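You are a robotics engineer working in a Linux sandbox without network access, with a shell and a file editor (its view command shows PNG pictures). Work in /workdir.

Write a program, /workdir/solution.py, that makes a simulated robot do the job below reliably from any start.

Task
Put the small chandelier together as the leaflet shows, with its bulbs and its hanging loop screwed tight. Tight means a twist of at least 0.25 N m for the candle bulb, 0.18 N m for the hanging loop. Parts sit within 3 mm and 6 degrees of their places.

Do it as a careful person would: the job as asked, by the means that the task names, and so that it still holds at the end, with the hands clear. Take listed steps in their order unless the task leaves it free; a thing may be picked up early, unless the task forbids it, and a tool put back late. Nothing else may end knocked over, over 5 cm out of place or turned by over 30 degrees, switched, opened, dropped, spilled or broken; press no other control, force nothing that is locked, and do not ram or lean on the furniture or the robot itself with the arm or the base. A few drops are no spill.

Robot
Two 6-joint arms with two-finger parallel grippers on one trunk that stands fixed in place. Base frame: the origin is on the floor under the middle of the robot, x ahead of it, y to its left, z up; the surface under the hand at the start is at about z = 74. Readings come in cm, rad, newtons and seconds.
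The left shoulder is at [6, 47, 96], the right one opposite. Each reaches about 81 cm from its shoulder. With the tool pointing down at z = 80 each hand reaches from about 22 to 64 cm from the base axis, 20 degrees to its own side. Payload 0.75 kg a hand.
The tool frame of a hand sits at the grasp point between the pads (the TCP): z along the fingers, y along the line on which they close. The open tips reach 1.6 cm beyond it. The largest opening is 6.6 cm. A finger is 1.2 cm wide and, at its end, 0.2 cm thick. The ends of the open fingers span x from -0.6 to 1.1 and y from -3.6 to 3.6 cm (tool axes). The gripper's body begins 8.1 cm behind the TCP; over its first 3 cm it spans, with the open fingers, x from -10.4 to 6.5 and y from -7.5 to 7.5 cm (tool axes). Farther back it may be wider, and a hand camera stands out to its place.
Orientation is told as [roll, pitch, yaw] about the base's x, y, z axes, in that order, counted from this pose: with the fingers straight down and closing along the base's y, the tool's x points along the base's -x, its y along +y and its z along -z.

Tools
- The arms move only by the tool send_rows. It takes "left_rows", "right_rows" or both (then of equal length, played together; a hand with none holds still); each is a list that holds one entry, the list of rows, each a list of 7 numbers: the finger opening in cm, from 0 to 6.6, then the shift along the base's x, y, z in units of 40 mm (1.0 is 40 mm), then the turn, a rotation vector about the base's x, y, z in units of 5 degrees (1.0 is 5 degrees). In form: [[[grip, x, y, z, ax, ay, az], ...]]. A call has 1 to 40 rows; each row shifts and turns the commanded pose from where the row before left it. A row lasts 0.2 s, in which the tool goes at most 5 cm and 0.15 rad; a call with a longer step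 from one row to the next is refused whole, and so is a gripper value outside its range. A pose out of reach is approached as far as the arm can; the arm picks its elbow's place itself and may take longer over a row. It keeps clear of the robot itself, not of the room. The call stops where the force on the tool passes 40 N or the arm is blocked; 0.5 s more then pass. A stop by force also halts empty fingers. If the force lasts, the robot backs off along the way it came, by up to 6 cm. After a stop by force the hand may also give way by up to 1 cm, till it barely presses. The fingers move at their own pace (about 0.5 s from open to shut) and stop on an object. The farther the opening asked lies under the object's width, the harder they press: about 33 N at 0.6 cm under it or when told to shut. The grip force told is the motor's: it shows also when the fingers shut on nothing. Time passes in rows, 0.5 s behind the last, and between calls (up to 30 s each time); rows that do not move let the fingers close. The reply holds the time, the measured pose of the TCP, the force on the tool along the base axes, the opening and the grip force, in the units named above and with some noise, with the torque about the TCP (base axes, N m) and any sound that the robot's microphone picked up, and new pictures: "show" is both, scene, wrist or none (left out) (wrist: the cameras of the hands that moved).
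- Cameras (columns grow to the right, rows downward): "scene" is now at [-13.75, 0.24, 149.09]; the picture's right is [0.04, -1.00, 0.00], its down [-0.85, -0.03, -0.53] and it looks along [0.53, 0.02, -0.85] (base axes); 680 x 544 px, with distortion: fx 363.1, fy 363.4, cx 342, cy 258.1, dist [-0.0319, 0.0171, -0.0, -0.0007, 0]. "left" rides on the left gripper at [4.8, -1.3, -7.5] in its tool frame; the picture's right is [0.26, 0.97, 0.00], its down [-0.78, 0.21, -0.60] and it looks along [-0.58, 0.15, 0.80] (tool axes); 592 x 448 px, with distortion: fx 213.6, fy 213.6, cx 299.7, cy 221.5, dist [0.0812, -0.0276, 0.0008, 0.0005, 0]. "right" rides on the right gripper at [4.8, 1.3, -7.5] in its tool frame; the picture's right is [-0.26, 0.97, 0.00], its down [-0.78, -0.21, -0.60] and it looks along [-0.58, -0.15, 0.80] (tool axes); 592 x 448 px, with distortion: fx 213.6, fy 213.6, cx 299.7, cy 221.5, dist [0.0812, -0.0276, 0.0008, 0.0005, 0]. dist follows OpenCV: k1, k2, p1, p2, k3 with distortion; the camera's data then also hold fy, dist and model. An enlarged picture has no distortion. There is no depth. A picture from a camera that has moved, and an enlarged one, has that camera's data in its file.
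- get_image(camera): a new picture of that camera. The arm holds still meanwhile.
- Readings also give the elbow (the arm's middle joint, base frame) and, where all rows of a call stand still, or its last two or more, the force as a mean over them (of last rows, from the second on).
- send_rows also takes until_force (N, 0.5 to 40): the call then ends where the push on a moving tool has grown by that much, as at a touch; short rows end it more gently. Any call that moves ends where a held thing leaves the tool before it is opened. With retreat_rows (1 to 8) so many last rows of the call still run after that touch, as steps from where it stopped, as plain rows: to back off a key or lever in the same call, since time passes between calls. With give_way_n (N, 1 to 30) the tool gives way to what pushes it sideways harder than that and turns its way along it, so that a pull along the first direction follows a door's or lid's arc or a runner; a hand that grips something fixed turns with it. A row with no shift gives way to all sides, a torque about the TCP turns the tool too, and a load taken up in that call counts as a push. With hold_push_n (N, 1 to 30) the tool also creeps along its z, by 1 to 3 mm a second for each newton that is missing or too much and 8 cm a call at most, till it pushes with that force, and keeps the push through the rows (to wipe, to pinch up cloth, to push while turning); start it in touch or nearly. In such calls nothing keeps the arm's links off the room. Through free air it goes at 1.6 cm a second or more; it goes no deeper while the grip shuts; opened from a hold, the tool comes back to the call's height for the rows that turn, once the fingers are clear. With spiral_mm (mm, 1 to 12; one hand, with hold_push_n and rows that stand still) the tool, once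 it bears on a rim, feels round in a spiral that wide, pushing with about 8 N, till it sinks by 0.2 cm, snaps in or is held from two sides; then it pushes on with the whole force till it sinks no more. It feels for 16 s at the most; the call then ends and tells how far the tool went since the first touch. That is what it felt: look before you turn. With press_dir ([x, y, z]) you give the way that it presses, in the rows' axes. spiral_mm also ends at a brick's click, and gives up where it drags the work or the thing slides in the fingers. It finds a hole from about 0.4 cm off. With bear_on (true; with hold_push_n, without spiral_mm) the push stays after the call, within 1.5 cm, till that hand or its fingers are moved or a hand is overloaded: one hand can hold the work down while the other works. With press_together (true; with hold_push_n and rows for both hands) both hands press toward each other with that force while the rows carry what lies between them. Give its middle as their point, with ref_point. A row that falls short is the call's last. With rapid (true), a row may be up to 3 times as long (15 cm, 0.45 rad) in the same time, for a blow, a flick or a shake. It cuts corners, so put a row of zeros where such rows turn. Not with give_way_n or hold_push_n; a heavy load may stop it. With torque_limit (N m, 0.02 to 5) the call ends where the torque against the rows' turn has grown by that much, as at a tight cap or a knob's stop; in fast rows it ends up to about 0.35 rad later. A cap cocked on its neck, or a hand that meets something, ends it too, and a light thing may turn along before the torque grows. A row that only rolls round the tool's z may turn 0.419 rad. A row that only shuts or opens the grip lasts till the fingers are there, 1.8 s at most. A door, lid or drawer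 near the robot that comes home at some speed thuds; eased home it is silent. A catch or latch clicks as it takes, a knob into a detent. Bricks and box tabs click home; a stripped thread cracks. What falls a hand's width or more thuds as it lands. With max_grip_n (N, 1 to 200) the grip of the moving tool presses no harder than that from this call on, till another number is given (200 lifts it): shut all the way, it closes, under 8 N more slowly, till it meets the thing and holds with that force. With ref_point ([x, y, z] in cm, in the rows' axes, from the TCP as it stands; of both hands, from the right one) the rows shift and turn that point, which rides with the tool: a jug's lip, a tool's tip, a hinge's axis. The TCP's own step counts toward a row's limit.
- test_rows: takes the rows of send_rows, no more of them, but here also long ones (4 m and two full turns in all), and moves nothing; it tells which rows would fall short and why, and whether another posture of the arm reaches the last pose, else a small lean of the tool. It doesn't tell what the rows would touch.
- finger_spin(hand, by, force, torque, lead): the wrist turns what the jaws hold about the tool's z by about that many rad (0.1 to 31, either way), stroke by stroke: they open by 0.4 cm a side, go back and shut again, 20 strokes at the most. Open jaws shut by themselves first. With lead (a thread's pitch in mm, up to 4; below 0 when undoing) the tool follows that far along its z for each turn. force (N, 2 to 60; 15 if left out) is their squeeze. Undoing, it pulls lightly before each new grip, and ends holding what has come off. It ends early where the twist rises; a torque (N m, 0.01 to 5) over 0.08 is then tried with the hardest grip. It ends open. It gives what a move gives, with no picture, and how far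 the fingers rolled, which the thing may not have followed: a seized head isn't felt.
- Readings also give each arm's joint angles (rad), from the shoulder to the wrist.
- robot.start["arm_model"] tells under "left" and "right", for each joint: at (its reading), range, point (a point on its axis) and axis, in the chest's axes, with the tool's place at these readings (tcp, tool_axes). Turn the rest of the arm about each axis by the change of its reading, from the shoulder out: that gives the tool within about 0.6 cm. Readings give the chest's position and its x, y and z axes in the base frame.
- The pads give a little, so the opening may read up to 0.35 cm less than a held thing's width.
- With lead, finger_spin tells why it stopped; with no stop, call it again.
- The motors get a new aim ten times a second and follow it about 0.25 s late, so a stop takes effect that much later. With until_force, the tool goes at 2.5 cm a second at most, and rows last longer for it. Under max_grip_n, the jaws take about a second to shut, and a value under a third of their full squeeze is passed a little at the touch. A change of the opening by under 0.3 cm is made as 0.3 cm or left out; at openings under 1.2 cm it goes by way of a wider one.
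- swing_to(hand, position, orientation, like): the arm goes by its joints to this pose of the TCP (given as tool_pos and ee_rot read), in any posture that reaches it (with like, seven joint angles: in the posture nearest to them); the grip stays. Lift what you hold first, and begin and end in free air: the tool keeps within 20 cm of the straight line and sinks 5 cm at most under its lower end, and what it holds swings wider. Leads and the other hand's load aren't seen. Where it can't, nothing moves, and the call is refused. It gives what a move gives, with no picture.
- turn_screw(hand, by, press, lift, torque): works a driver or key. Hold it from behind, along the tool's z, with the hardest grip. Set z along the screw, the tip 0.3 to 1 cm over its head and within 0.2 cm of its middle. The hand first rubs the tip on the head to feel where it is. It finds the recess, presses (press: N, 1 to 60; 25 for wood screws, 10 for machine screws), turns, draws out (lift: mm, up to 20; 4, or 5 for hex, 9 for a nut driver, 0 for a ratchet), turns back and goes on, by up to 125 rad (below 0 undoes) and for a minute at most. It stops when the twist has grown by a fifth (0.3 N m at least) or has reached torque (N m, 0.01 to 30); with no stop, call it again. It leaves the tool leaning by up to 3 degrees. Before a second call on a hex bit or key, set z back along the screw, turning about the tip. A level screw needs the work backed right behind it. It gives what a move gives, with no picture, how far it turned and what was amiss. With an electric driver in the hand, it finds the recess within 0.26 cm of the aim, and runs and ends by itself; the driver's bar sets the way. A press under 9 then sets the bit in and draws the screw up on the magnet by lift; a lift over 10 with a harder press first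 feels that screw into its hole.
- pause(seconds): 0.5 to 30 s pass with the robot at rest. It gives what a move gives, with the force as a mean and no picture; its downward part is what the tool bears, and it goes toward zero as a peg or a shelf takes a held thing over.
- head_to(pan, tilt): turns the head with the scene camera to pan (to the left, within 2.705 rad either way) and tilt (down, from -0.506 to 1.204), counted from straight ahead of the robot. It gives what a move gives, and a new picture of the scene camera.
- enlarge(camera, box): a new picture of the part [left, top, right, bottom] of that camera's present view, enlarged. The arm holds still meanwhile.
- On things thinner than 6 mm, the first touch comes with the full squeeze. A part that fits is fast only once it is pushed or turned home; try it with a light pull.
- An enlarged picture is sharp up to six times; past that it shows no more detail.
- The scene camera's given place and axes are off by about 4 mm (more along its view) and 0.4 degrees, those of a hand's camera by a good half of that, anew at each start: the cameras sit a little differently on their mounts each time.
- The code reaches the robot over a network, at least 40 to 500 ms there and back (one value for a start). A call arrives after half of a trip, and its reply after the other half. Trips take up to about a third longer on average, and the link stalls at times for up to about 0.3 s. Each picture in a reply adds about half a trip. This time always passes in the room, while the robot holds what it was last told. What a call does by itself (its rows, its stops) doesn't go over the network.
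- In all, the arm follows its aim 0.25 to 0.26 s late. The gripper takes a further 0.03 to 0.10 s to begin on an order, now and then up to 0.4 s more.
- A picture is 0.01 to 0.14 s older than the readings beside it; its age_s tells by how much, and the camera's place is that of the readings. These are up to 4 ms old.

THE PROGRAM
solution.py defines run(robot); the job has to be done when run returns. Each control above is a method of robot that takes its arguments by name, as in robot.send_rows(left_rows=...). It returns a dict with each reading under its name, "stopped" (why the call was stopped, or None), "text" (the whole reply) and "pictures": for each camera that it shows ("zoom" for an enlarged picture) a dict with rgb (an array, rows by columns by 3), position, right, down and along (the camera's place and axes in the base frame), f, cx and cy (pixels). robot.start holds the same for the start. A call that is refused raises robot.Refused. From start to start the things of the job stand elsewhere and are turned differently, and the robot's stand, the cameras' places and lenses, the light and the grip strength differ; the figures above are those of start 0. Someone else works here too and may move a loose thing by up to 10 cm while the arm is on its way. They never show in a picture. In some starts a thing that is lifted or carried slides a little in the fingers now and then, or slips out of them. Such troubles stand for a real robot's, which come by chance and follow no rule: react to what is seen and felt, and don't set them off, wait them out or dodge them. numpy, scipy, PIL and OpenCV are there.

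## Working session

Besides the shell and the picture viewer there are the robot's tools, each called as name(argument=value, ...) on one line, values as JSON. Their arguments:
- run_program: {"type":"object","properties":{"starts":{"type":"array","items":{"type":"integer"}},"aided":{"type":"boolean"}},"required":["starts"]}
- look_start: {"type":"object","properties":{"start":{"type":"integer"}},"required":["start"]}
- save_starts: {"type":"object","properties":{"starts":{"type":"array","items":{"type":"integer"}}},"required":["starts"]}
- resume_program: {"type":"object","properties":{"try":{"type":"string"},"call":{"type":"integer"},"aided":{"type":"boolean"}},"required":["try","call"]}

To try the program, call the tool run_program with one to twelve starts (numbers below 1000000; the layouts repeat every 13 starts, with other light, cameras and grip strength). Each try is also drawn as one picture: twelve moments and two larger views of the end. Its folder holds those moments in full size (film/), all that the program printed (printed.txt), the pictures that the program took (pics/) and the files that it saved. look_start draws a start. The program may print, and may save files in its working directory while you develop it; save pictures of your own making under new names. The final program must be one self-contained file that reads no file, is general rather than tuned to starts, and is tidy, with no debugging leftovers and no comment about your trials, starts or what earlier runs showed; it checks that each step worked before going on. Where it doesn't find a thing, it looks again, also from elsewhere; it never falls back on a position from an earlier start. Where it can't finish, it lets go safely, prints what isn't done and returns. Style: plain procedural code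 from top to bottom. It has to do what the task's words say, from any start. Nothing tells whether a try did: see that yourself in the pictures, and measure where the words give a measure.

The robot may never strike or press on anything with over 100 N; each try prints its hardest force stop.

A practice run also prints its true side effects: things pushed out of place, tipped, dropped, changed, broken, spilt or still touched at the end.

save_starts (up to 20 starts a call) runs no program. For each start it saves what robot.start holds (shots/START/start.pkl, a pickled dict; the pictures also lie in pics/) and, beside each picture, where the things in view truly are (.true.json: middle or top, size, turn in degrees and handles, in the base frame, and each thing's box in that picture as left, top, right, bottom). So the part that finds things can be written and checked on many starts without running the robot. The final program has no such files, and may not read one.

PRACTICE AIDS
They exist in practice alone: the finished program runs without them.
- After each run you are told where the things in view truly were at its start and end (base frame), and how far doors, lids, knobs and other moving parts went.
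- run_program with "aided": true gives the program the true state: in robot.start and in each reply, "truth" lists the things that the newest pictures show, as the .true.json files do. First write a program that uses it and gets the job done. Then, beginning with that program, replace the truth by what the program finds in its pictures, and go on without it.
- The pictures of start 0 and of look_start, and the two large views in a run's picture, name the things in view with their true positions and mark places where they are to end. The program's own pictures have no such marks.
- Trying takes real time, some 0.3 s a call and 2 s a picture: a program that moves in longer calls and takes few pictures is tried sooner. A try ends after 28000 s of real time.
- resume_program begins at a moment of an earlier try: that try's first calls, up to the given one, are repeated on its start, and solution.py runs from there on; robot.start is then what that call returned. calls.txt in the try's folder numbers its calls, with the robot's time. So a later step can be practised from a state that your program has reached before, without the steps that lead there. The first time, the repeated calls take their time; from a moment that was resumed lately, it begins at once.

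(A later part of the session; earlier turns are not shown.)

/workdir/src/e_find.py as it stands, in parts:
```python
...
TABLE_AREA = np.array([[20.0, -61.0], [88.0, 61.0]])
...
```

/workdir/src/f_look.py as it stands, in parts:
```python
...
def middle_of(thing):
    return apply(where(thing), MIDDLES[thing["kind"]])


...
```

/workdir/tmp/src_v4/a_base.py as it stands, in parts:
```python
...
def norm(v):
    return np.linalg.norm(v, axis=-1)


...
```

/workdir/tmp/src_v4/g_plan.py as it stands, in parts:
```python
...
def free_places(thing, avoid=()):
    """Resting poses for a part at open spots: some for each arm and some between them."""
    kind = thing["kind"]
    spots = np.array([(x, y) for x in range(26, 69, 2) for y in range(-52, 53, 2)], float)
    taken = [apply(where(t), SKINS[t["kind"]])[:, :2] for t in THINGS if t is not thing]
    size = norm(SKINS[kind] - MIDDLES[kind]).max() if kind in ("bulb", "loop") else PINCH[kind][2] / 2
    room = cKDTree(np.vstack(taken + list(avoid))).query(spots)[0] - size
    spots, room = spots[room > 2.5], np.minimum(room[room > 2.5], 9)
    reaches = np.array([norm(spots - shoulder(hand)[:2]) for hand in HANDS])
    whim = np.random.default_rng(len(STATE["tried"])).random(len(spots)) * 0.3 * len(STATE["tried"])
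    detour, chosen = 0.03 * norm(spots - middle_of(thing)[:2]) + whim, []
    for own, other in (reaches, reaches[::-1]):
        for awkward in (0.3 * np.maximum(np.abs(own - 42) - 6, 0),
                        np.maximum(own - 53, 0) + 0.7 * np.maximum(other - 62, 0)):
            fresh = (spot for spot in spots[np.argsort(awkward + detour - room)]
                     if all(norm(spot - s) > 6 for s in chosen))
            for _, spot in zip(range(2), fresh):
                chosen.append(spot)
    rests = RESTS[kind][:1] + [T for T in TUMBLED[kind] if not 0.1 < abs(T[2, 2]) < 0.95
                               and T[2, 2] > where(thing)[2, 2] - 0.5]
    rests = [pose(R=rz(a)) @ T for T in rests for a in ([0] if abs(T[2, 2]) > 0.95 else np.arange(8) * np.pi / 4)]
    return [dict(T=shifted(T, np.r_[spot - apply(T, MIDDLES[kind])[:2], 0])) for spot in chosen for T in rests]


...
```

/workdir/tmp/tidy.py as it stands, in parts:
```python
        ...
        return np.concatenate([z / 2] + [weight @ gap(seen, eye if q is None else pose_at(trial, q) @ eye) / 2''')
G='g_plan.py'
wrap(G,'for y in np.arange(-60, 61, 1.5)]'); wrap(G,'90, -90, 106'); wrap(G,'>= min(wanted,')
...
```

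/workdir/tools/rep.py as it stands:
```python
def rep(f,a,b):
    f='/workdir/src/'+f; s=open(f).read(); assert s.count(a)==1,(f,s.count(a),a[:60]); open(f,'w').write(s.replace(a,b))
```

```bash
cd /workdir && sed -n 300,560p src/i_move.py; cat src/j_job.py src/k_run.py
```

```text
def pinch(arm, kind):
    """Shut the jaws and check that they hold such a thing."""
    opening, width = arm["grip"], PINCH[kind][2]
    set_grip(arm, 0, SQUEEZE.get(kind, 200))
    trace("pinched", None, kind, arm["width"]) if not width - 0.4 < arm["width"] < width else 0
    if not 0.3 * width < arm["width"] < opening - 0.4:
        set_grip(arm, opening)
        raise Trouble("the jaws missed the " + kind)


def let_go(arm, thing, opening):
    """Open the jaws without a jerk and raise the hand."""
    relax(arm)
    if thing["parent"] is arm:
        reparent(thing, None)
    set_grip(arm, opening)
    glide(arm, stand_off(arm["T"], 0.8), 0.4)
    glide(arm, stand_off(arm["T"], STAND_OFF - 0.8))


def true_hold(arm, thing, place, there):
    """The grasp as it truly is, spun to suit the place; None where the part lies too badly in the jaws for it."""
    grasp = inverse(thing["T"])
    M = there[:3, :3] @ grasp[:3, :3].T
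    spun = pose(R=rz(np.arctan2(M[1, 0] - M[0, 1], M[0, 0] + M[1, 1]))) @ grasp
    off, tool, rise = gap(there, spun), place["T"] @ spun, place.get("rise", LIFT)
    reached = all(within_range(joints_to(arm, shifted(tool, height * UP)), -0.02) for height in (0, rise))
    if reached and norm(off[:3]) < 0.6 and norm(off[3:]) < 5 * DEG:
        return spun
    holds = (best_hold(arm, thing["kind"], place["T"], spun, surroundings(arm), rise, spins) for spins in ([0], None))
    return next((hold[1] for hold in holds if hold), None)


def set_down(arm, thing, place, there):
    """Set the held part on the table, let go and check that it stays."""
    kind = thing["kind"]
    travel(arm, shifted(place["T"] @ there, (LIFT + 0.5) * UP))
    hold = true_hold(arm, thing, place, there) if look_at_load(arm, thing) else None
    if STATE["stale"]:
        raise Trouble("something has been moved")
    tool = place["T"] @ (there if hold is None else hold)
    tool = shifted(tool, (TABLE - apply(tool @ thing["T"], SKINS[kind])[:, 2].min()) * UP)
    if norm(gap(arm["T"], tool)[3:]) > 15 * DEG:
        travel(arm, shifted(tool, LIFT * UP))
    glide(arm, shifted(tool, 0.6 * UP), 0.6)
    glide(arm, shifted(tool, -0.15 * UP), 0.3, free=False)
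    let_go(arm, thing, min(OPEN, max(arm["width"], PINCH[kind][2]) + 1.3))
    thing.update(on_table(kind, resting(kind, thing["T"]), 0.7))
    views = [hand_view(arm), close_view(middle_of(thing))]
    observe(arm, views, [thing])
    if not is_seen(thing, 0.8):
        settle_pose(thing, views)
        observe(arm, views, [thing])
    if not is_seen(thing, 0.65):
        forget(thing)
        raise Trouble("the %s did not stay where it was set down" % kind)


def off_slot(thing, slot):
    """How far a part's foot is from its place, along the frame's axes, and by how much it leans."""
    D = inverse(things_of("frame")[0]["T"] @ slot["T"]) @ where(thing)
    return D[:3, 3], np.arccos(min(D[2, 2], 1))


def sits_well(thing, slot):
    offset, lean = off_slot(thing, slot)
    if is_slack(thing):
        return norm(offset * [1, 1, 0.7]) < 0.33 and lean < 12 * DEG
    return norm(offset * [1, 1, 0.7]) < 0.25 + 0.02 * STATE["troubles"] and lean < 5.5 * DEG


def mount(arm, thing, place, there):
    """Thread the held part onto its peg, lower it, let go and check that it sits."""
    frame, slot, kind = things_of("frame")[0], place["slot"], thing["kind"]
    if kind == "loop":
        there = there @ pose(R=rz(0.1 - ROLL_END - joints_to(arm, place["T"] @ there)[5]))
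    travel(arm, shifted(place["T"] @ there, place["rise"] * UP))

    def above(height):
        return frame["T"] @ slot["T"] @ pose((0, 0, height)) @ there

    def look(leeway=9):
        stand_at(frame, frame["T"], 0.15)
        hold = (true_hold(arm, thing, place, there)
                if look_at_load(arm, thing, [frame]) and is_seen(frame, 0.5) else None)
        if hold is None or norm(gap(there, hold)[3:]) > leeway * DEG:
            raise Trouble("the %s cannot be lined up with its place" % kind)
        return hold

    slot["begun"], there = True, look(leeway=180)
    if norm(gap(arm["T"], above(0))[3:]) > 15 * DEG:
        travel(arm, above(place["rise"]))
        there = look()
    settle(arm, above(slot["clear"] + 0.7), 0.2)
    if slot["clear"] > slot["entry"]:
        glide(arm, above(slot["entry"] + 0.7), 0.6, free=False)
    for _ in range(4):
        there = look()
        if enter(arm, thing, slot, above):
            break
        glide(arm, above(slot["entry"] + 1.2), 0.5, free=False)
        glide(arm, above(slot["entry"] + 0.7), 0.5)
    else:
        raise Trouble("the %s does not go on" % kind)
    lower(arm, thing, slot, above)
    if kind == "loop":
        thing["slot"] = slot
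        return turn_in(arm, thing, slot)
    let_go(arm, thing, opening_for(kind, there))
    offset = off_slot(thing, slot)[0]
    lean = 3 if is_slack(thing) or offset[2] > 0.5 else 0.5
    thing.update(T=frame["T"] @ slot["T"] @ pose(offset * [0.5, 0.5, offset[2] > 0.5]),
                 spread=spread([0.1, 0.1, 0.15 + abs(offset[2])], [lean, lean, 0.1]))
    observe(arm, [hand_view(arm), close_view(middle_of(thing))], [thing, frame])
    trace("RESULT", None, kind, off_slot(thing, slot)[0], off_slot(thing, slot)[1] / DEG)
    if not is_seen(thing, 0.5) or not sits_well(thing, slot):
        raise Trouble("the %s does not sit in its place" % kind)
    reparent(thing, frame)
    thing["slot"] = slot


def enter(arm, thing, slot, above):
    """Creep down onto the peg, feeling round in small circles once the part bears on it. Tells whether it went on."""
    borne, home = 0, slot["entry"] - (0.28 if thing["kind"] in THREADS else 0.55)
    for _ in range(45):
        offset = off_slot(thing, slot)[0]
        trace("  in", None, _, offset - slot["entry"] * UP, pressing(arm)) if borne or offset[2] < home else 0
        if offset[2] < home:
            return True
        borne += pressing(arm) > 0.5
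        if borne > 16:
            break
        aside = 0.018 * borne * rz(0.7 * borne)[:, 0]
        lined_up = norm(offset[:2]) < 0.07 or offset[2] > slot["entry"] + 0.35
        down = 0.0 if pressing(arm) > 0.9 else 0.15 if lined_up or offset[2] < slot["entry"] else 0.04
        creep(arm, shifted(above(offset[2] - down), aside), free=not borne and offset[2] > slot["entry"] + 0.15)
    return False


def lower(arm, thing, slot, above):
    """Bring the part down its peg, centring it on the last stretch, until it bears on its seat."""
    if slot["entry"] > 2:
        glide(arm, above(1.0 if thing["kind"] == "sleeve" else 0.2), 0.5, free=False)
    for _ in range(30):
        offset = off_slot(thing, slot)[0]
        if pressing(arm) > (0.35 if offset[2] < 0.35 else 0.9) or offset[2] < -0.6:
            break
        creep(arm, above(offset[2] - (0.2 if norm(offset[:2]) < 0.12 or offset[2] < 0.1 else 0.06)), free=False)
    trace("down", None, _, *off_slot(thing, slot), pressing(arm))


def carry(move):
    """Pick a part up and take it to its place on the frame or to a stop on the table."""
    thing, arm, grasp, place = move["thing"], move["arm"], move["grasp"], move["place"]
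    trace("CARRY", None, thing["kind"], arm["hand"], middle_of(thing), "->", place["T"][:3, 3], "lean", np.arctan2(grasp[2, 0], -grasp[2, 2]) / DEG, grasp[2, 1])
    approach(arm, thing, grasp, [thing])
    pinch(arm, thing["kind"])
    thing["came_from"] = (dict(T=where(thing)), grasp)
    reparent(thing, arm)
    thing["T"] = shifted(thing["T"], -apply(thing["T"], (0, 0, PINCH[thing["kind"]][0])) * [0, 1, 0])
    glide(arm, shifted(arm["T"], rise_for(thing) * UP), 0.8)
    (mount if "slot" in place else set_down)(arm, thing, place, move["there"])


def drag(move):
    """Draw the frame along by a socket."""
    frame, arm, tools = move["thing"], move["arm"], move["tools"]
    trace("DRAG", None, arm["hand"], tools[0][:3, 3], tools[-1][:3, 3], flat(move["place"]["T"]))
    approach(arm, frame, move["grasp"], [frame])
    pinch(arm, "frame")
    learnt = dict(lag=arm["lag"], rub=arm["rub"])
    try:
        for A, B in zip(tools, tools[1:] + tools[-1:]):
            count = int(norm(gap(A, B)[:3]) / 1.6) + 1
            for k in range(1, count + 1):
                glide(arm, A @ nudge(gap(A, B) * k / count), 0.6)
    finally:
        arm.update(learnt)
    stand_at(frame, move["place"]["T"], 0.7)
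    let_go(arm, frame, opening_for("frame", move["grasp"]))
    observe(arm, [hand_view(arm), close_view(middle_of(frame), 22)], [frame])
    stand_at(frame, frame["T"], 0.15)
    if not is_seen(frame, 0.6):
        raise Trouble("the frame did not follow")


# ---------------------------------------------------------------- screwing

ROLL_END, SCREW_OPENING = 2.8, 4.8


def from_above(arm, thing, slot):
    """The tool's pose round a part on its thread, rolled as far back as the wrist and the loop's ring allow."""
    T = things_of("frame")[0]["T"] @ slot["T"]
    D = inverse(T) @ where(thing)
    tool = T @ pose((0, 0, D[2, 3]), rz(heading(D[:3, 0]))) @ grasp_pose(THREADS[thing["kind"]]["handle"], 0)
    back = joints_to(arm, tool)[5] + ROLL_END
    return tool @ pose(R=rz(-back + (back % np.pi if thing["kind"] == "loop" else 0)))


def stroke(arm, free_run, wanted):
    """Turn the pinched part as far as the wrist goes, slowly once its free run is over. Tells if it got tight."""
    brisk_until, twist, feeling = min(arm["q"][5] + free_run, ROLL_END), 0.0, 0
    for _ in range(25):
        if feeling > 0 or twist > 0.12:
            reply = roll(arm, np.clip((wanted - twist) / 3, 0.015, 0.05), 0.03, max_grip_n=200)
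        elif arm["q"][5] < brisk_until - 0.3:
            reply = roll(arm, brisk_until - arm["q"][5], 0.2, torque_limit=0.15)
        else:
            reply = roll(arm, ROLL_END - arm["q"][5], 0.07, torque_limit=0.12)
        twist, feeling = twist_in(arm, reply) - arm["idle"], 4 if reply["stopped"] else feeling - 1
        if twist > wanted:
            twist = np.mean([twist_in(arm, call("pause", seconds=0.5)) for _ in range(2)]) - arm["idle"]
        trace("  rolled", None, arm["q"][5], twist, arm["width"]) if twist > 0.1 else 0
        if twist > wanted or arm["q"][5] > ROLL_END - 0.2:
            break
    return twist > wanted


def turn_in(arm, thing, slot):
    """Screw a part in stroke by stroke, beginning with the jaws round it, until it is down and tight."""
    frame, kind = things_of("frame")[0], thing["kind"]
    thread = THREADS[kind]
    for _ in range(18):
        if thing["parent"] is not arm:
            pinch(arm, thread["handle"])
            glide(arm, shifted(arm["T"], -0.4 * UP), free=False)
        before, start = inverse(frame["T"] @ slot["T"]) @ where(thing), arm["q"][5]
        tight = stroke(arm, (thread["length"] + before[2, 3]) / thread["lead"] - 3, thread["twist"] + 0.09)
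        turned = arm["q"][5] - start
        depth = min(-before[2, 3] + thread["lead"] * turned, thread["length"])
        thing.update(parent=frame, T=slot["T"] @ pose((0, 0, -depth), rz(heading(before[:3, 0]) - turned)),
                     spread=spread([0.03, 0.03, 0.2], [1, 1, 15 if kind == "loop" else 0.1]))
        relax(arm)
        set_grip(arm, SCREW_OPENING)
        stand_at(frame, frame["T"], 0.3)
        observe(arm, [hand_view(arm), close_view(middle_of(thing), 12)], [frame, thing])
        depth = -off_slot(thing, slot)[0][2]
        trace("STROKE", None, kind, turned, depth, tight, arm["idle"])
        if not is_seen(thing, 0.5):
            raise Trouble("the %s has come off its thread" % kind)
        if tight and depth > thread["length"] - 0.25:
            thing["tight"] = True
            return glide(arm, stand_off(arm["T"]), free=False)
        tool = from_above(arm, thing, slot)
        reply = roll(arm, joints_to(arm, tool)[5] - arm["q"][5], 0.4)
        checked(reply)
        arm["idle"] = max(0.035, 0.7 * arm["idle"] - 0.3 * twist_in(arm, reply))
        settle(arm, tool, 0.1)
    raise Trouble("the %s does not get tight" % kind)


def screw_home(slot):
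    """Take hold of a part that stands loose on its thread and screw it in."""
    frame, thing = things_of("frame")[0], part_in(slot)
    arm = min(ARM.values(), key=lambda arm: norm(middle_of(thing) - shoulder(arm["hand"])))
    thing["spread"] = spread([0.1, 0.1, 0.3], [3, 3, 10 if thing["kind"] == "loop" else 0.1])
    approach(arm, thing, inverse(where(thing)) @ from_above(arm, thing, slot), [frame, thing])
    turn_in(arm, thing, slot)


# ---------------------------------------------------------------- choosing the next move

def plan_aside(thing, keep_free, skip):
    """A carry that takes a part to an open spot, upright if that can be done."""
    places = [place for place in free_places(thing, keep_free) if place["T"][2, 2] > 0.95 or where(thing)[2, 2] < 0.85]
    standing = [place for place in places if place["T"][2, 2] > 0.95]
    return (plan_carry(thing, standing, (), skip) or plan_carry(thing, places, (), skip)
            or plan_rough(thing, places, skip))


def unblocked(planner, keep_free=(), depth=2):
    """The planner's move, or else one that takes a loose part out of its way."""
    move = planner([])
    if move or not depth:
        return move
    move = planner(loose_parts())
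    if move is None:
        return None
    arm, opening = move["arm"], opening_for(move["thing"]["kind"], move["grasp"])
    joints = [joints_to(arm, T) for tool in move["tools"] for T in (tool, stand_off(tool))]
    in_way = [thing for thing in loose_parts() for world in [cKDTree(apply(where(thing), SKINS[thing["kind"]]))]
              if thing is not move["thing"] and min(clearance(arm, q, opening, world) for q in joints) <= 0.1]
    ground = np.vstack([apply(pose_at(arm, q), skin(arm_shape(arm["hand"], q, opening)[:-1], 3))[:, :2]
                        for q in joints])
    return first_aside(in_way, [*keep_free, ground], depth - 1) if in_way else move


def first_aside(things, keep_free, depth=2):
    """A move toward setting one of the things aside, the highest first."""
    moves = (unblocked(partial(plan_aside, thing, keep_free), keep_free, depth)
             for thing in sorted(things, key=lambda t: -middle_of(t)[2]))
    return next((move for move in moves if move), None)


def next_for_frame(frame):
    """A move toward the frame standing where the arms can work on it: clear its way, or draw it along."""
    free_sockets = [k for k, slot in enumerate(slots_for("bulb")) if part_in(slot) is None]
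    for (k, goal), swept, in_way in ways_to_stand(frame, free_sockets)[:10] if free_sockets else []:
        if plan_drag(frame, k, goal, loose_parts()):
            move = first_aside(in_way, [swept]) if in_way else unblocked(partial(plan_drag, frame, k, goal), [swept])
            if move:
                return move
    return None


def next_for_hemmed_in(frame):
    """A move that fetches a part to which the growing chandelier would bar the way."""
    ghosts = [node(slot["T"], None, frame, kind=slot["kind"]) for slot in undone()]
    parts, hemmed_in = loose_parts(), []
    for part in parts:
        earlier = [apply(where(g), SKINS[g["kind"]])
                   for g in ghosts if ORDER.index(g["kind"]) <= ORDER.index(part["kind"])]
        worlds = [(arm, cKDTree(np.vstack([surroundings(arm, parts).data] + earlier))) for arm in ARM.values()]
        if not any(best_pick(arm, part, grasp, world) for arm, world in worlds for grasp in grasps_for(part)):
            hemmed_in.append(part)
    return first_aside(hemmed_in, [middle_of(part)[None, :2] for part in hemmed_in])


def next_for_slots(frame, slots):
    """A move toward filling one of the slots, first the one farthest from the side on which their parts lie."""
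    parts = [thing for thing in loose_parts() if thing["kind"] == slots[0]["kind"]]
    if not parts:
        return None
    side = shoulder("left" if np.mean([middle_of(part)[1] for part in parts]) > 0 else "right")
    slot = max(slots, key=lambda slot: norm((frame["T"] @ slot["T"])[:3, 3] - side))
    goal = dict(T=frame["T"] @ slot["T"], rise=slot["clear"] + HOVER, slot=slot)

    def cheapest(skip):
        for by_stops in (False, True):
            moves = [plan_carry(part, [goal], free_places(part) if by_stops else (), skip) for part in parts]
            if any(moves):
                return min(filter(None, moves), key=lambda move: move["cost"])
        return None

    return unblocked(cheapest) or first_aside(parts, [middle_of(part)[None, :2] for part in parts])


def next_step():
    """Do the next thing that the job needs."""
    if not things_of("frame"):
        raise Trouble("the frame is not in sight")
    frame, due = things_of("frame")[0], undone()
    started = [slot for slot in due if part_in(slot)]
    move = (next_for_frame(frame)
            if out_of_reach(*flat(frame["T"])) > (1.2 if len(due) == len(STATE["slots"]) else 2.5) else None)
    if started and not move:
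        screw_home(started[0])
        return
    if not move and len(due) == len(STATE["slots"]):
        move = next_for_hemmed_in(frame)
    move = move or next_for_slots(frame, [slot for slot in due if slot["kind"] == due[0]["kind"]])
    if move is None:
        raise Trouble("found no way to get a %s to its place" % due[0]["kind"])
    STATE["tried"].append(manner(move["thing"]["kind"], move["arm"]["hand"], move["grasp"]))
    (drag if move["thing"] is frame else carry)(move)


# ---------------------------------------------------------------- the job

MAX_STEPS, MAX_TROUBLES = 100, 9


def withdraw(arm):
    """Let go of anything that is not being carried, rise until the hand is clear and park."""
    if arm["grip"] == 0:
        relax(arm)
        set_grip(arm, 0, 25)
        if held_by(arm) and arm["width"] < 0.25:
            forget(held_by(arm))
        if held_by(arm) and "slot" in held_by(arm):
            reparent(held_by(arm), things_of("frame")[0])
        if not held_by(arm):
            set_grip(arm, min(OPEN, arm["width"] + 1.5))
    for _ in range(6):
        higher = raised(arm, arm["q"], 2.5)
        if higher is None or clearance(arm, arm["q"], arm["width"], surroundings(arm), load_of(arm)) > 1.0:
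            break
        drive(arm, [higher], 0.8, free=False)
    park(arm)


def recover():
    """Clear the hands away, look over the table and set down what is still held."""
    for arm in sorted(ARM.values(), key=lambda arm: abs(arm["T"][1, 3])):
        withdraw(arm)
    refresh()
    for arm in filter(held_by, ARM.values()):
        thing, world = held_by(arm), surroundings(arm)
        holds = [(best_hold(arm, thing["kind"], place["T"], inverse(thing["T"]), world), place)
                 for place in free_places(thing)]
        rated = [(hold[0], place, hold[1]) for hold, place in holds if hold]
        set_down(arm, thing, *max(rated, key=lambda entry: entry[0], default=(0, *thing["came_from"]))[1:])


def work():
    """Go on step by step, with a fresh look after any trouble and at the end, for as long as the job gets on."""
    fewest = len(undone())
    for _ in range(MAX_STEPS):
        checkpoint()
        try:
            if STATE["stale"] or not undone():
                recover()
            if not undone():
                break
            next_step()
        except Trouble as trouble:
            print("Trouble:", trouble)
            STATE.update(troubles=STATE["troubles"] + 1, stale=True)
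        if len(undone()) < fewest:
            fewest = len(undone())
            STATE.update(troubles=0, tried=[])
        if STATE["troubles"] > MAX_TROUBLES:
            break


def leave_off():
    """Set down what is still held and take the hands away."""
    for _ in range(3):
        try:
            if any(held_by(arm) for arm in ARM.values()):
                recover()
            for arm in ARM.values():
                withdraw(arm)
            break
        except Trouble as trouble:
            print("Trouble:", trouble)


def run(robot):
    try:
        wake(robot)
        survey()
        STATE["stale"] = bool(missing_kinds())
        work()
    except Trouble as trouble:
        print("Trouble:", trouble)
    leave_off()
    print("Not done: " + ", ".join(slot["kind"] for slot in undone()) if undone() else "The chandelier is together.")
```

```bash
cd /workdir && cat tools/env.py tools/dev.py tools/rep.py tools/build.py tools/final.py tmp/dropx.py; cat tmp/plansim.py
```

```text
import glob as _g
for _f in sorted(_g.glob('/workdir/src/[a-z]_*.py'))+['/workdir/tools/dev.py']: exec(compile(open(_f).read(),_f,'exec'))
NAMES={'chandelier frame':'frame','hanging loop':'loop','opal shade':'shade','leaflet':'leaflet','candle bulb':'bulb','shade cup':'cup','stem collar':'collar','bulb block':'block','stem sleeve':'sleeve'}
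import json,glob,pickle,sys,time
from PIL import Image
np.set_printoptions(precision=2,suppress=True,linewidth=200)
def load_pic(path):
    p=json.load(open(path[:-4]+'.json')); p['rgb']=np.array(Image.open(path).convert('RGB')); return p
def cam_pose(p):
    R=np.array([p['right'],p['down'],p['along']]).T
    u,_,v=np.linalg.svd(R)
    return pose(p['position'],u@v)
def overlay(view,things,hiding,text=''):
    im=view['rgb'].copy(); sol=solids_of(hiding)
    for t in things:
        p,d=expected_edges(view,t,sol)
        for u in project(view,apply(where(t),p)): cv2.circle(im,(int(u[0]*16),int(u[1]*16)),12,(255,0,0),-1,cv2.LINE_AA,4)
    cv2.putText(im,text,(4,16),0,0.55,(0,0,255),2)
    return im
def sheet(ims,cols,path,sc=1):
    h=max(i.shape[0] for i in ims); w=max(i.shape[1] for i in ims)
    M=np.zeros((h*((len(ims)+cols-1)//cols),w*cols,3),np.uint8)
    for k,i in enumerate(ims): M[k//cols*h:k//cols*h+i.shape[0],k%cols*w:k%cols*w+i.shape[1]]=i
    if sc!=1: M=cv2.resize(M,None,fx=sc,fy=sc,interpolation=cv2.INTER_AREA)
    Image.fromarray(M).save(path)
def load_ck(run,n):
    S,A,T,_=pickle.load(open(sorted(glob.glob('/workdir/runs/%s*/ck%04d.pkl'%(run,n)),key=len)[0],'rb')); STATE.update(dict(dict(troubles=0,tried=[]),**S)); ARM.update(A); THINGS[:]=T
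def trace(*a): pass
def replay(run,n,hand):
    """views taken just before call n (hand view, maybe zoom), with the arm set to the readings then"""
    d=glob.glob('/workdir/runs/%s*'%run)[0]; L=pickle.load(open(d+'/log.pkl','rb')); pics=sorted(glob.glob(d+'/pics/*.png'),key=lambda p:int(p.split('/')[-1].split('_')[0]))
    shots=[i+1 for i,e in enumerate(L) if e and e[0] in('get_image','enlarge','head_to')]; m=dict(zip(shots[::-1],pics[::-1]))
    k=n
    while k in m: k-=1
    note(L[k-1][2]); arm=ARM[hand]
    return arm,[make_view(load_pic(m[i]),arm['eye'] if L[i-1][1]['camera']!='scene' else node(STATE['head']['T'],spread(.1,.08))) for i in range(k+1,n+1)]
def fmt(x): return '[%.2f %.2f %.2f|%.1f %.1f %.1f]'%(*x[:3],*(x[3:]/DEG))
def last_ck(run): load_ck(run,int(sorted(glob.glob('/workdir/runs/%s*/ck*'%run))[-1][-8:-4]))
class Done(Exception): pass
class Fake:
    """lenient replay of a logged run from call n on; moves are not matched one to one"""
    Refused=Done
    def __init__(s,run,n):
        d=glob.glob('/workdir/runs/%s*'%run)[0]; s.L=pickle.load(open(d+'/log.pkl','rb')); s.n=n
        pics=sorted(glob.glob(d+'/pics/*.png'),key=lambda p:int(p.split('/')[-1].split('_')[0]))
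        s.m=dict(zip([i for i,e in enumerate(s.L) if e and e[0] in('get_image','enlarge','head_to')][::-1],pics[::-1]))
        load_ck(run,n); STATE['robot']=s; s.last=next(e[2] for e in s.L[n-1::-1] if 'left_tool_pos' in e[2])
    def move(s,**k):
        if 'max_grip_n' in k:
            j=s.n
            while j not in s.m and 'max_grip_n' not in s.L[j][1]: j+=1
            if j not in s.m: s.n=j
        if s.n not in s.m and ('max_grip_n' in k or 'max_grip_n' not in s.L[s.n][1]): s.last=s.L[s.n][2]; s.n+=1
        return s.last
    send_rows=swing_to=pause=move
    def get_image(s,camera,box=None):
        while s.n not in s.m: s.last=s.L[s.n][2]; s.n+=1; note(s.last)
        if s.L[s.n][1]['camera']!=camera:
            if camera=='scene': raise Trouble('REPLAY no zoom here')
            s.n+=1; return s.get_image(camera)
        s.n+=1; return dict(pictures={'zoom' if box else camera:load_pic(s.m[s.n-1])},stopped=None)
    enlarge=get_image
def steps(run,pat):
    import re
    return [(int(l.split()[0][1:]),l.split()[2:4]) for l in open(glob.glob('/workdir/runs/%s*'%run)[0]+'/trace.txt') if re.search(pat,l)]
def runs(*pats): return [d.split('/')[-1] for p in pats for d in sorted(glob.glob('/workdir/runs/%s*'%p))]
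def kept(run,n):
    P=pickle.load(open('/workdir/runs/%s/pic%04d.pkl'%(run,n),'rb'))
    return {c:dict(p,rgb=cv2.imdecode(p['rgb'],-1)) for c,p in P.items()}
def kept_overview(run,n):
    load_ck(run,n); return mosaic([kept(run,n+k)['zoom'] for k in (1,2,3)],STATE['head'])
def crop(view,p,r=70,im=None,sc=3):
    u=project(view,np.array(p,float)).astype(int); im=np.pad(view['rgb'] if im is None else im,((r,r),(r,r),(0,0)))
    u=np.clip(u,0,view['size']-1)
    return cv2.resize(im[u[1]:u[1]+2*r,u[0]:u[0]+2*r],None,fx=sc,fy=sc,interpolation=cv2.INTER_CUBIC)
class Kept:
    """replay of a refresh from kept pictures: hand pictures in their order, head zooms by the nearest box"""
    Refused=Done
    def __init__(s,run,n):
        import os
        s.run=run; s.L=pickle.load(open('/workdir/runs/%s/log.pkl'%run,'rb')); s.n=n; s.has=lambda i:os.path.exists('/workdir/runs/%s/pic%04d.pkl'%(run,i+1))
        load_ck(run,n); STATE['robot']=s; s.last=next(e[2] for e in s.L[n-1::-1] if 'left_tool_pos' in e[2])
    def move(s,**k):
        while s.n<len(s.L) and s.L[s.n][0] not in('get_image','enlarge'): s.last=s.L[s.n][2]; s.n+=1
        return dict(s.last,stopped=None)
    send_rows=swing_to=pause=move
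    def get_image(s,camera,box=None):
        note(s.move())
        if not s.has(s.n): raise Trouble('REPLAY over')
        s.n+=1
        if s.L[s.n-1][1]['camera']!=camera: return s.get_image(camera,box)
        return dict(pictures=kept(s.run,s.n),stopped=None)
    enlarge=get_image
def rep(f,a,b):
    f='/workdir/src/'+f; s=open(f).read(); assert s.count(a)==1,(f,s.count(a),a[:60]); open(f,'w').write(s.replace(a,b))
import sys,glob,base64,zlib
s=''.join(open(f).read() for f in sorted(glob.glob('/workdir/src/[a-z]_*.py')))+open('/workdir/tools/logcall.py').read()
for f in sys.argv[1:]:
    s+='\nCK=%r\n'%base64.b64encode(zlib.compress(open(f,'rb').read())).decode() if f.endswith('.pkl') else open(f).read()
s+='''
_run=run
def run(robot):
    try: _run(robot)
    finally: checkpoint(); dump()
'''
compile(s,'solution.py','exec'); open('/workdir/solution.py','w').write(s); print(len(s))
import glob,re,ast
s=''.join(open(f).read() for f in sorted(glob.glob('/workdir/src/[a-z]_*.py')))
s=''.join(l for l in s.splitlines(True) if not re.match(r'\s*(trace\(|checkpoint\(\))',l))
assert 'trace' not in s and 'checkpoint' not in s
tree=ast.parse(s); open('/workdir/solution.py','w').write(s)
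print(len(s),'chars',s.count('\n'),'lines')
# unused module-level names and locals
loads={n.id for n in ast.walk(tree) if isinstance(n,ast.Name) and isinstance(n.ctx,ast.Load)}
for n in tree.body:
    names=[n.name] if isinstance(n,(ast.FunctionDef,ast.ClassDef)) else [x.id for t in getattr(n,'targets',[]) for x in ast.walk(t) if isinstance(x,ast.Name)] if isinstance(n,ast.Assign) else [a.asname or a.name for a in n.names] if isinstance(n,(ast.Import,ast.ImportFrom)) else []
    for x in names:
        if x not in loads and x!='run': print('unused global',x)
top={n.name for n in tree.body if isinstance(n,ast.FunctionDef)}
for f in tree.body:
    if isinstance(f,ast.FunctionDef):
        st={n.id for n in ast.walk(f) if isinstance(n,ast.Name) and isinstance(n.ctx,ast.Store)}|{a.arg for a in f.args.args}
        ld={n.id for n in ast.walk(f) if isinstance(n,ast.Name) and isinstance(n.ctx,ast.Load)}
        if st-ld-{'_'}: print(f.name,'unused',st-ld-{'_'})
        if st&top: print(f.name,'shadows',st&top)
print('long lines',sum(len(l)>120 for l in s.split('\n')),max(map(len,s.split('\n'))))

KEEP=[False]; DROP=dict(left=5,due=False)
_call2=call
def call(control,**k):
    r=_call2(control,**k)
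    if KEEP[0] and r.get('pictures'):
        pickle.dump({c:dict(p,rgb=cv2.imencode('.png',np.asarray(p['rgb'],np.uint8))[1]) for c,p in r['pictures'].items()},open('pic%04d.pkl'%len(LOG),'wb'))
    return r
_refresh=refresh
def refresh():
    checkpoint(); KEEP[0]=True; print('#%d REFRESH'%len(LOG))
    try: _refresh()
    finally: KEEP[0]=False
_lc=look_closely
def look_closely(thing):
    checkpoint(); n=len(LOG); a=(middle_of(thing),thing['T'][2,2]); _lc(thing)
    print('#LOOK',n,[t is thing for t in THINGS].index(True),thing['kind'],a[0].round(1),'%.1f'%a[1],'->',middle_of(thing).round(1),'%.1f'%thing['T'][2,2],thing.get('level'))
_carry=carry
def carry(move):
    DROP['due']=DROP['left']>0 and RNG.random()<dict(cup=.35,collar=.5).get(move['thing']['kind'],.15)
    try: _carry(move)
    finally: DROP['due']=False
_play=play_rows
def play_rows(arm,rows,aim,**options):
    thing=held_by(arm)
    if DROP['due'] and thing and not options and len(rows)>5 and 'slot' not in thing:
        DROP.update(due=False,left=DROP['left']-1); k=int(RNG.integers(1,min(len(rows),36))); w=min(6.6,arm['width']+.7)
        _play(arm,rows[:k]+[[w,*r[1:]] for r in rows[k:k+2]],aim); _play(arm,[[0.]*7],aim)
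        arm['aim'],arm['adrift']=at_ease(arm),True
        raise Trouble('TEST DROP %s from %s'%(thing['kind'],middle_of(thing).round(0)))
    return _play(arm,rows,aim,**options)
_run0=run
def run(robot):
    global RNG
    RNG=np.random.default_rng(int(np.asarray(robot.start['pictures']['scene']['rgb']).sum()))
    _run0(robot)
exec(open('tools/env.py').read())
OUT=[]
def lean_of(g): return int(round(np.arctan2(g[2,0],-g[2,2])/DEG))
def hop(arm,T,width,skip=()):
    q=joints_to(arm,T); arm['width']=width; w=route(arm,arm['q'],q,width,surroundings(arm,skip),load_of(arm))
    if w is None: OUT.append('NOROUTE')
    arm['q']=q; arm['T']=pose_at(arm,q); arm['shape']=arm_shape(arm['hand'],q,width)
def carry(m):
    thing,arm,grasp,place,there=[m[k] for k in('thing','arm','grasp','place','there')]
    o=ARM[OTHER[arm['hand']]]
    if travel_length(o['q'],joints_for(o['hand'],PARKED[o['hand']]))>5: hop(o,PARKED[o['hand']],OPEN)
    k=thing['kind']; W=surroundings(arm,[thing]); a=where(thing)@grasp; b=place['T']@there; op=opening_for(k,grasp)
    c=[clearance(arm,joints_to(arm,T),op,W) for T in (a,b)]; Q=np.array([joints_to(arm,T) for T in(a,b,shifted(b,place.get('rise',1.5)*UP))]).min(0)
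    OUT.append('%s%s%d%s%s%s%s%s'%(k[:2],arm['hand'][0].upper(),lean_of(grasp),'' if 'slot' in place else '>%d,%d'%tuple(place['T'][:2,3]),'[c%.1f,%.1f]'%tuple(c) if min(c)<.3 else '','[e%.2f]'%Q[2] if Q[2]<.6 else '','[w%.2f]'%Q[4] if Q[4]<.3 else '','[SKEW%.1f]'%grasp[2,1] if abs(grasp[2,1])>.1 else ''))
    hop(arm,stand_off(a),op); arm['q']=joints_to(arm,shifted(a,LIFT*UP)); arm['T']=pose_at(arm,arm['q']); thing.update(parent=arm,T=inverse(grasp))
    hop(arm,shifted(b,place.get('rise',LIFT)*UP),PINCH[k][2]); thing.update(parent=None,T=place['T'],slot=place.get('slot'))
    arm['q']=joints_to(arm,stand_off(b)); arm['T']=pose_at(arm,arm['q'])
def drag(m):
    m['thing']['T']=m['place']['T']; hub,yaw=flat(m['place']['T']); OUT.append('DRAG%s%d(%.0f,%.0f,%.0f)'%(m['arm']['hand'][0].upper(),lean_of(m['tools'][0]),hub.real,hub.imag,wrap(3*(yaw-np.pi))/3/DEG))
def screw_home(slot): part_in(slot)['tight']=True
for n in sys.argv[1:]:
    THINGS[:]=[on_table(k,T) for k,T in pickle.load(open('tmp/lay%s.pkl'%n,'rb'))]; OUT.clear(); t0=time.time()
    for h in HANDS:
        q=joints_for(h,PARKED[h]); ARM[h]=node(PARKED[h],None,None,arm_shape(h,q,OPEN),hand=h,q=q,error=np.zeros(18),drift=np.zeros(6),width=OPEN)
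    STATE.update(slots=make_slots(),troubles=0,tried=[])
    try:
        while len(OUT)<34 and undone(): next_step()
    except Trouble as e: OUT.append('TROUBLE '+str(e))
    print(n,'%.0fs'%(time.time()-t0),len(OUT),' '.join(OUT),flush=True)
```

```bash
cd /workdir && cp -r src tmp/src_v5 && cat > tmp/a.py <<'E'
exec(open('tools/rep.py').read())
rep('g_plan.py','''    detour, chosen = 0.03 * norm(spots - middle_of(thing)[:2]) + whim, []
''','''    brink = np.maximum(13 - np.abs(spots[:, None] - TABLE_AREA).min((1, 2)), 0) * (0.6 if kind == "bulb" else 0)
    detour, chosen = 0.03 * norm(spots - middle_of(thing)[:2]) + whim + brink, []
''')
E
python tmp/a.py; export OMP_NUM_THREADS=1; (timeout 560 python tmp/plansim.py 0 1 2 3 4 5 6 > tmp/ps1.txt 2>&1 &  timeout 560 python tmp/plansim.py 7 8 9 10 11 12 > tmp/ps2.txt 2>&1; wait); cat tmp/ps1.txt tmp/ps2.txt
```

```text
0 35s 18 buR-75>26,-12 cuL0>38,20 DRAGL0(36,5,-18) slR-20 coR20 loR64>26,-2 loL0 cuL-20 cuL20 cuL0 buR-64>23,0 buL-64 buR41 buR106>54,-38[c0.2,3.0] buR-32 shL-32 shL0 shL55
1 26s 17 DRAGL0(43,22,-35) slL0 coR0>26,-4 coL0 loR-64>32,2 loL0 cuL0 cuL20 cuL32 buR-75>39,-2 buL41 buR90>33,-6 buL55 buR55 shL0 shL20 shL41
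2 39s 16 DRAGR30(35,2,3) buR83>42,-50[SKEW0.9] slR20 coR20 loR64>28,-8 loL0 cuL-20 cuL20 cuL41 buR75>28,-15 buL55 buR-32 buR-41 shL32 shL0 shL41
3 21s 18 buL75>39,43 buR-75>22,-6 buL106>38,28 DRAGL30(36,5,-18) slR20 coR20 loR64>32,-14[c0.2,1.6] loL32>58,46 loL0 cuL-20 cuL0 cuL-32[c0.9,0.1] buL-32 buL41 buR64 shL-32 shL0 shL20
4 28s 19 shL0>26,16 DRAGL0(44,20,-38) buL-99>53,14[SKEW-0.5] slL0 coR20>26,4 coL0 loR64>32,6 loL0 cuL0 cuL20 cuL0 buL64 buR-64>23,-6 buL41 buL-90>44,53 buL-32 shL20 shL0 shL41
5 15s 15 buL-32>23,-12 slL41 coR41 loR64>42,4 loL0 cuL0 cuL-32 cuL41 buL41 buR64[c2.9,0.3][w0.22] buR106>50,-34 buR-32 shL20 shL0 shL0
6 20s 16 shR0>42,-50 DRAGL30(35,2,3) slR20 coR20 loR64>28,-6 loL0 cuL-20[e0.58] cuL0 cuL41 buL75 buR-32 buR106>56,-38 buR41 shR20 shL0 shL41
7 19s 17 DRAGL0(33,10,-44) buL-120>56,44[c0.1,1.8] slL-20 coL0 loR-106>28,-16 loL64>38,24 loL0 cuL20 cuL-41 shL0>42,52 cuL-20 buL-55 buR64 buR-41 shL20 shL0 shL41
8 26s 16 DRAGR30(35,2,10) buL29>54,44[SKEW0.6] slR20 coR20 loR90>31,-13 loL64>28,22 loL0 cuL20[e0.52] cuL0 cuL-20 buL55 buR41 buR75 shL-32 shL0 shL20
9 20s 16 cuR0>30,-18 DRAGL45(35,2,7) buR55>43,-44[SKEW0.6] slR-55 coR20 loR-64>28,-8 loL0 cuR20 cuL0 cuL41[c0.3,1.6] buR-32 buR41 buR-48 shL-32 shL0 shL41
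10 21s 17 loR64>26,6 cuR0>38,-52 DRAGR0(40,-10,-11) DRAGL30(36,-7,20) slR0 coR0 loR0 cuL0 cuR20 cuL20 buR41 buR-32 buR-41 shL0>28,-2 shR0 shL41 shL55
11 21s 16 DRAGL30(38,7,-22) slR32 coR32 loR-106>28,-18 loL64>36,20 loL0 cuL-20 cuL0 cuL20 buR75>34,-16 buL41 buR-48 buR-64 shL32 shL20 shL41
12 12s 15 DRAGL45(45,28,-43) slL-48 coR20>26,-4 coL0 loR64>26,-6[w0.29] loL0 cuL0 cuL20 cuL-20 buL55 buL64 buR64 shL0 shL20 shL41
```

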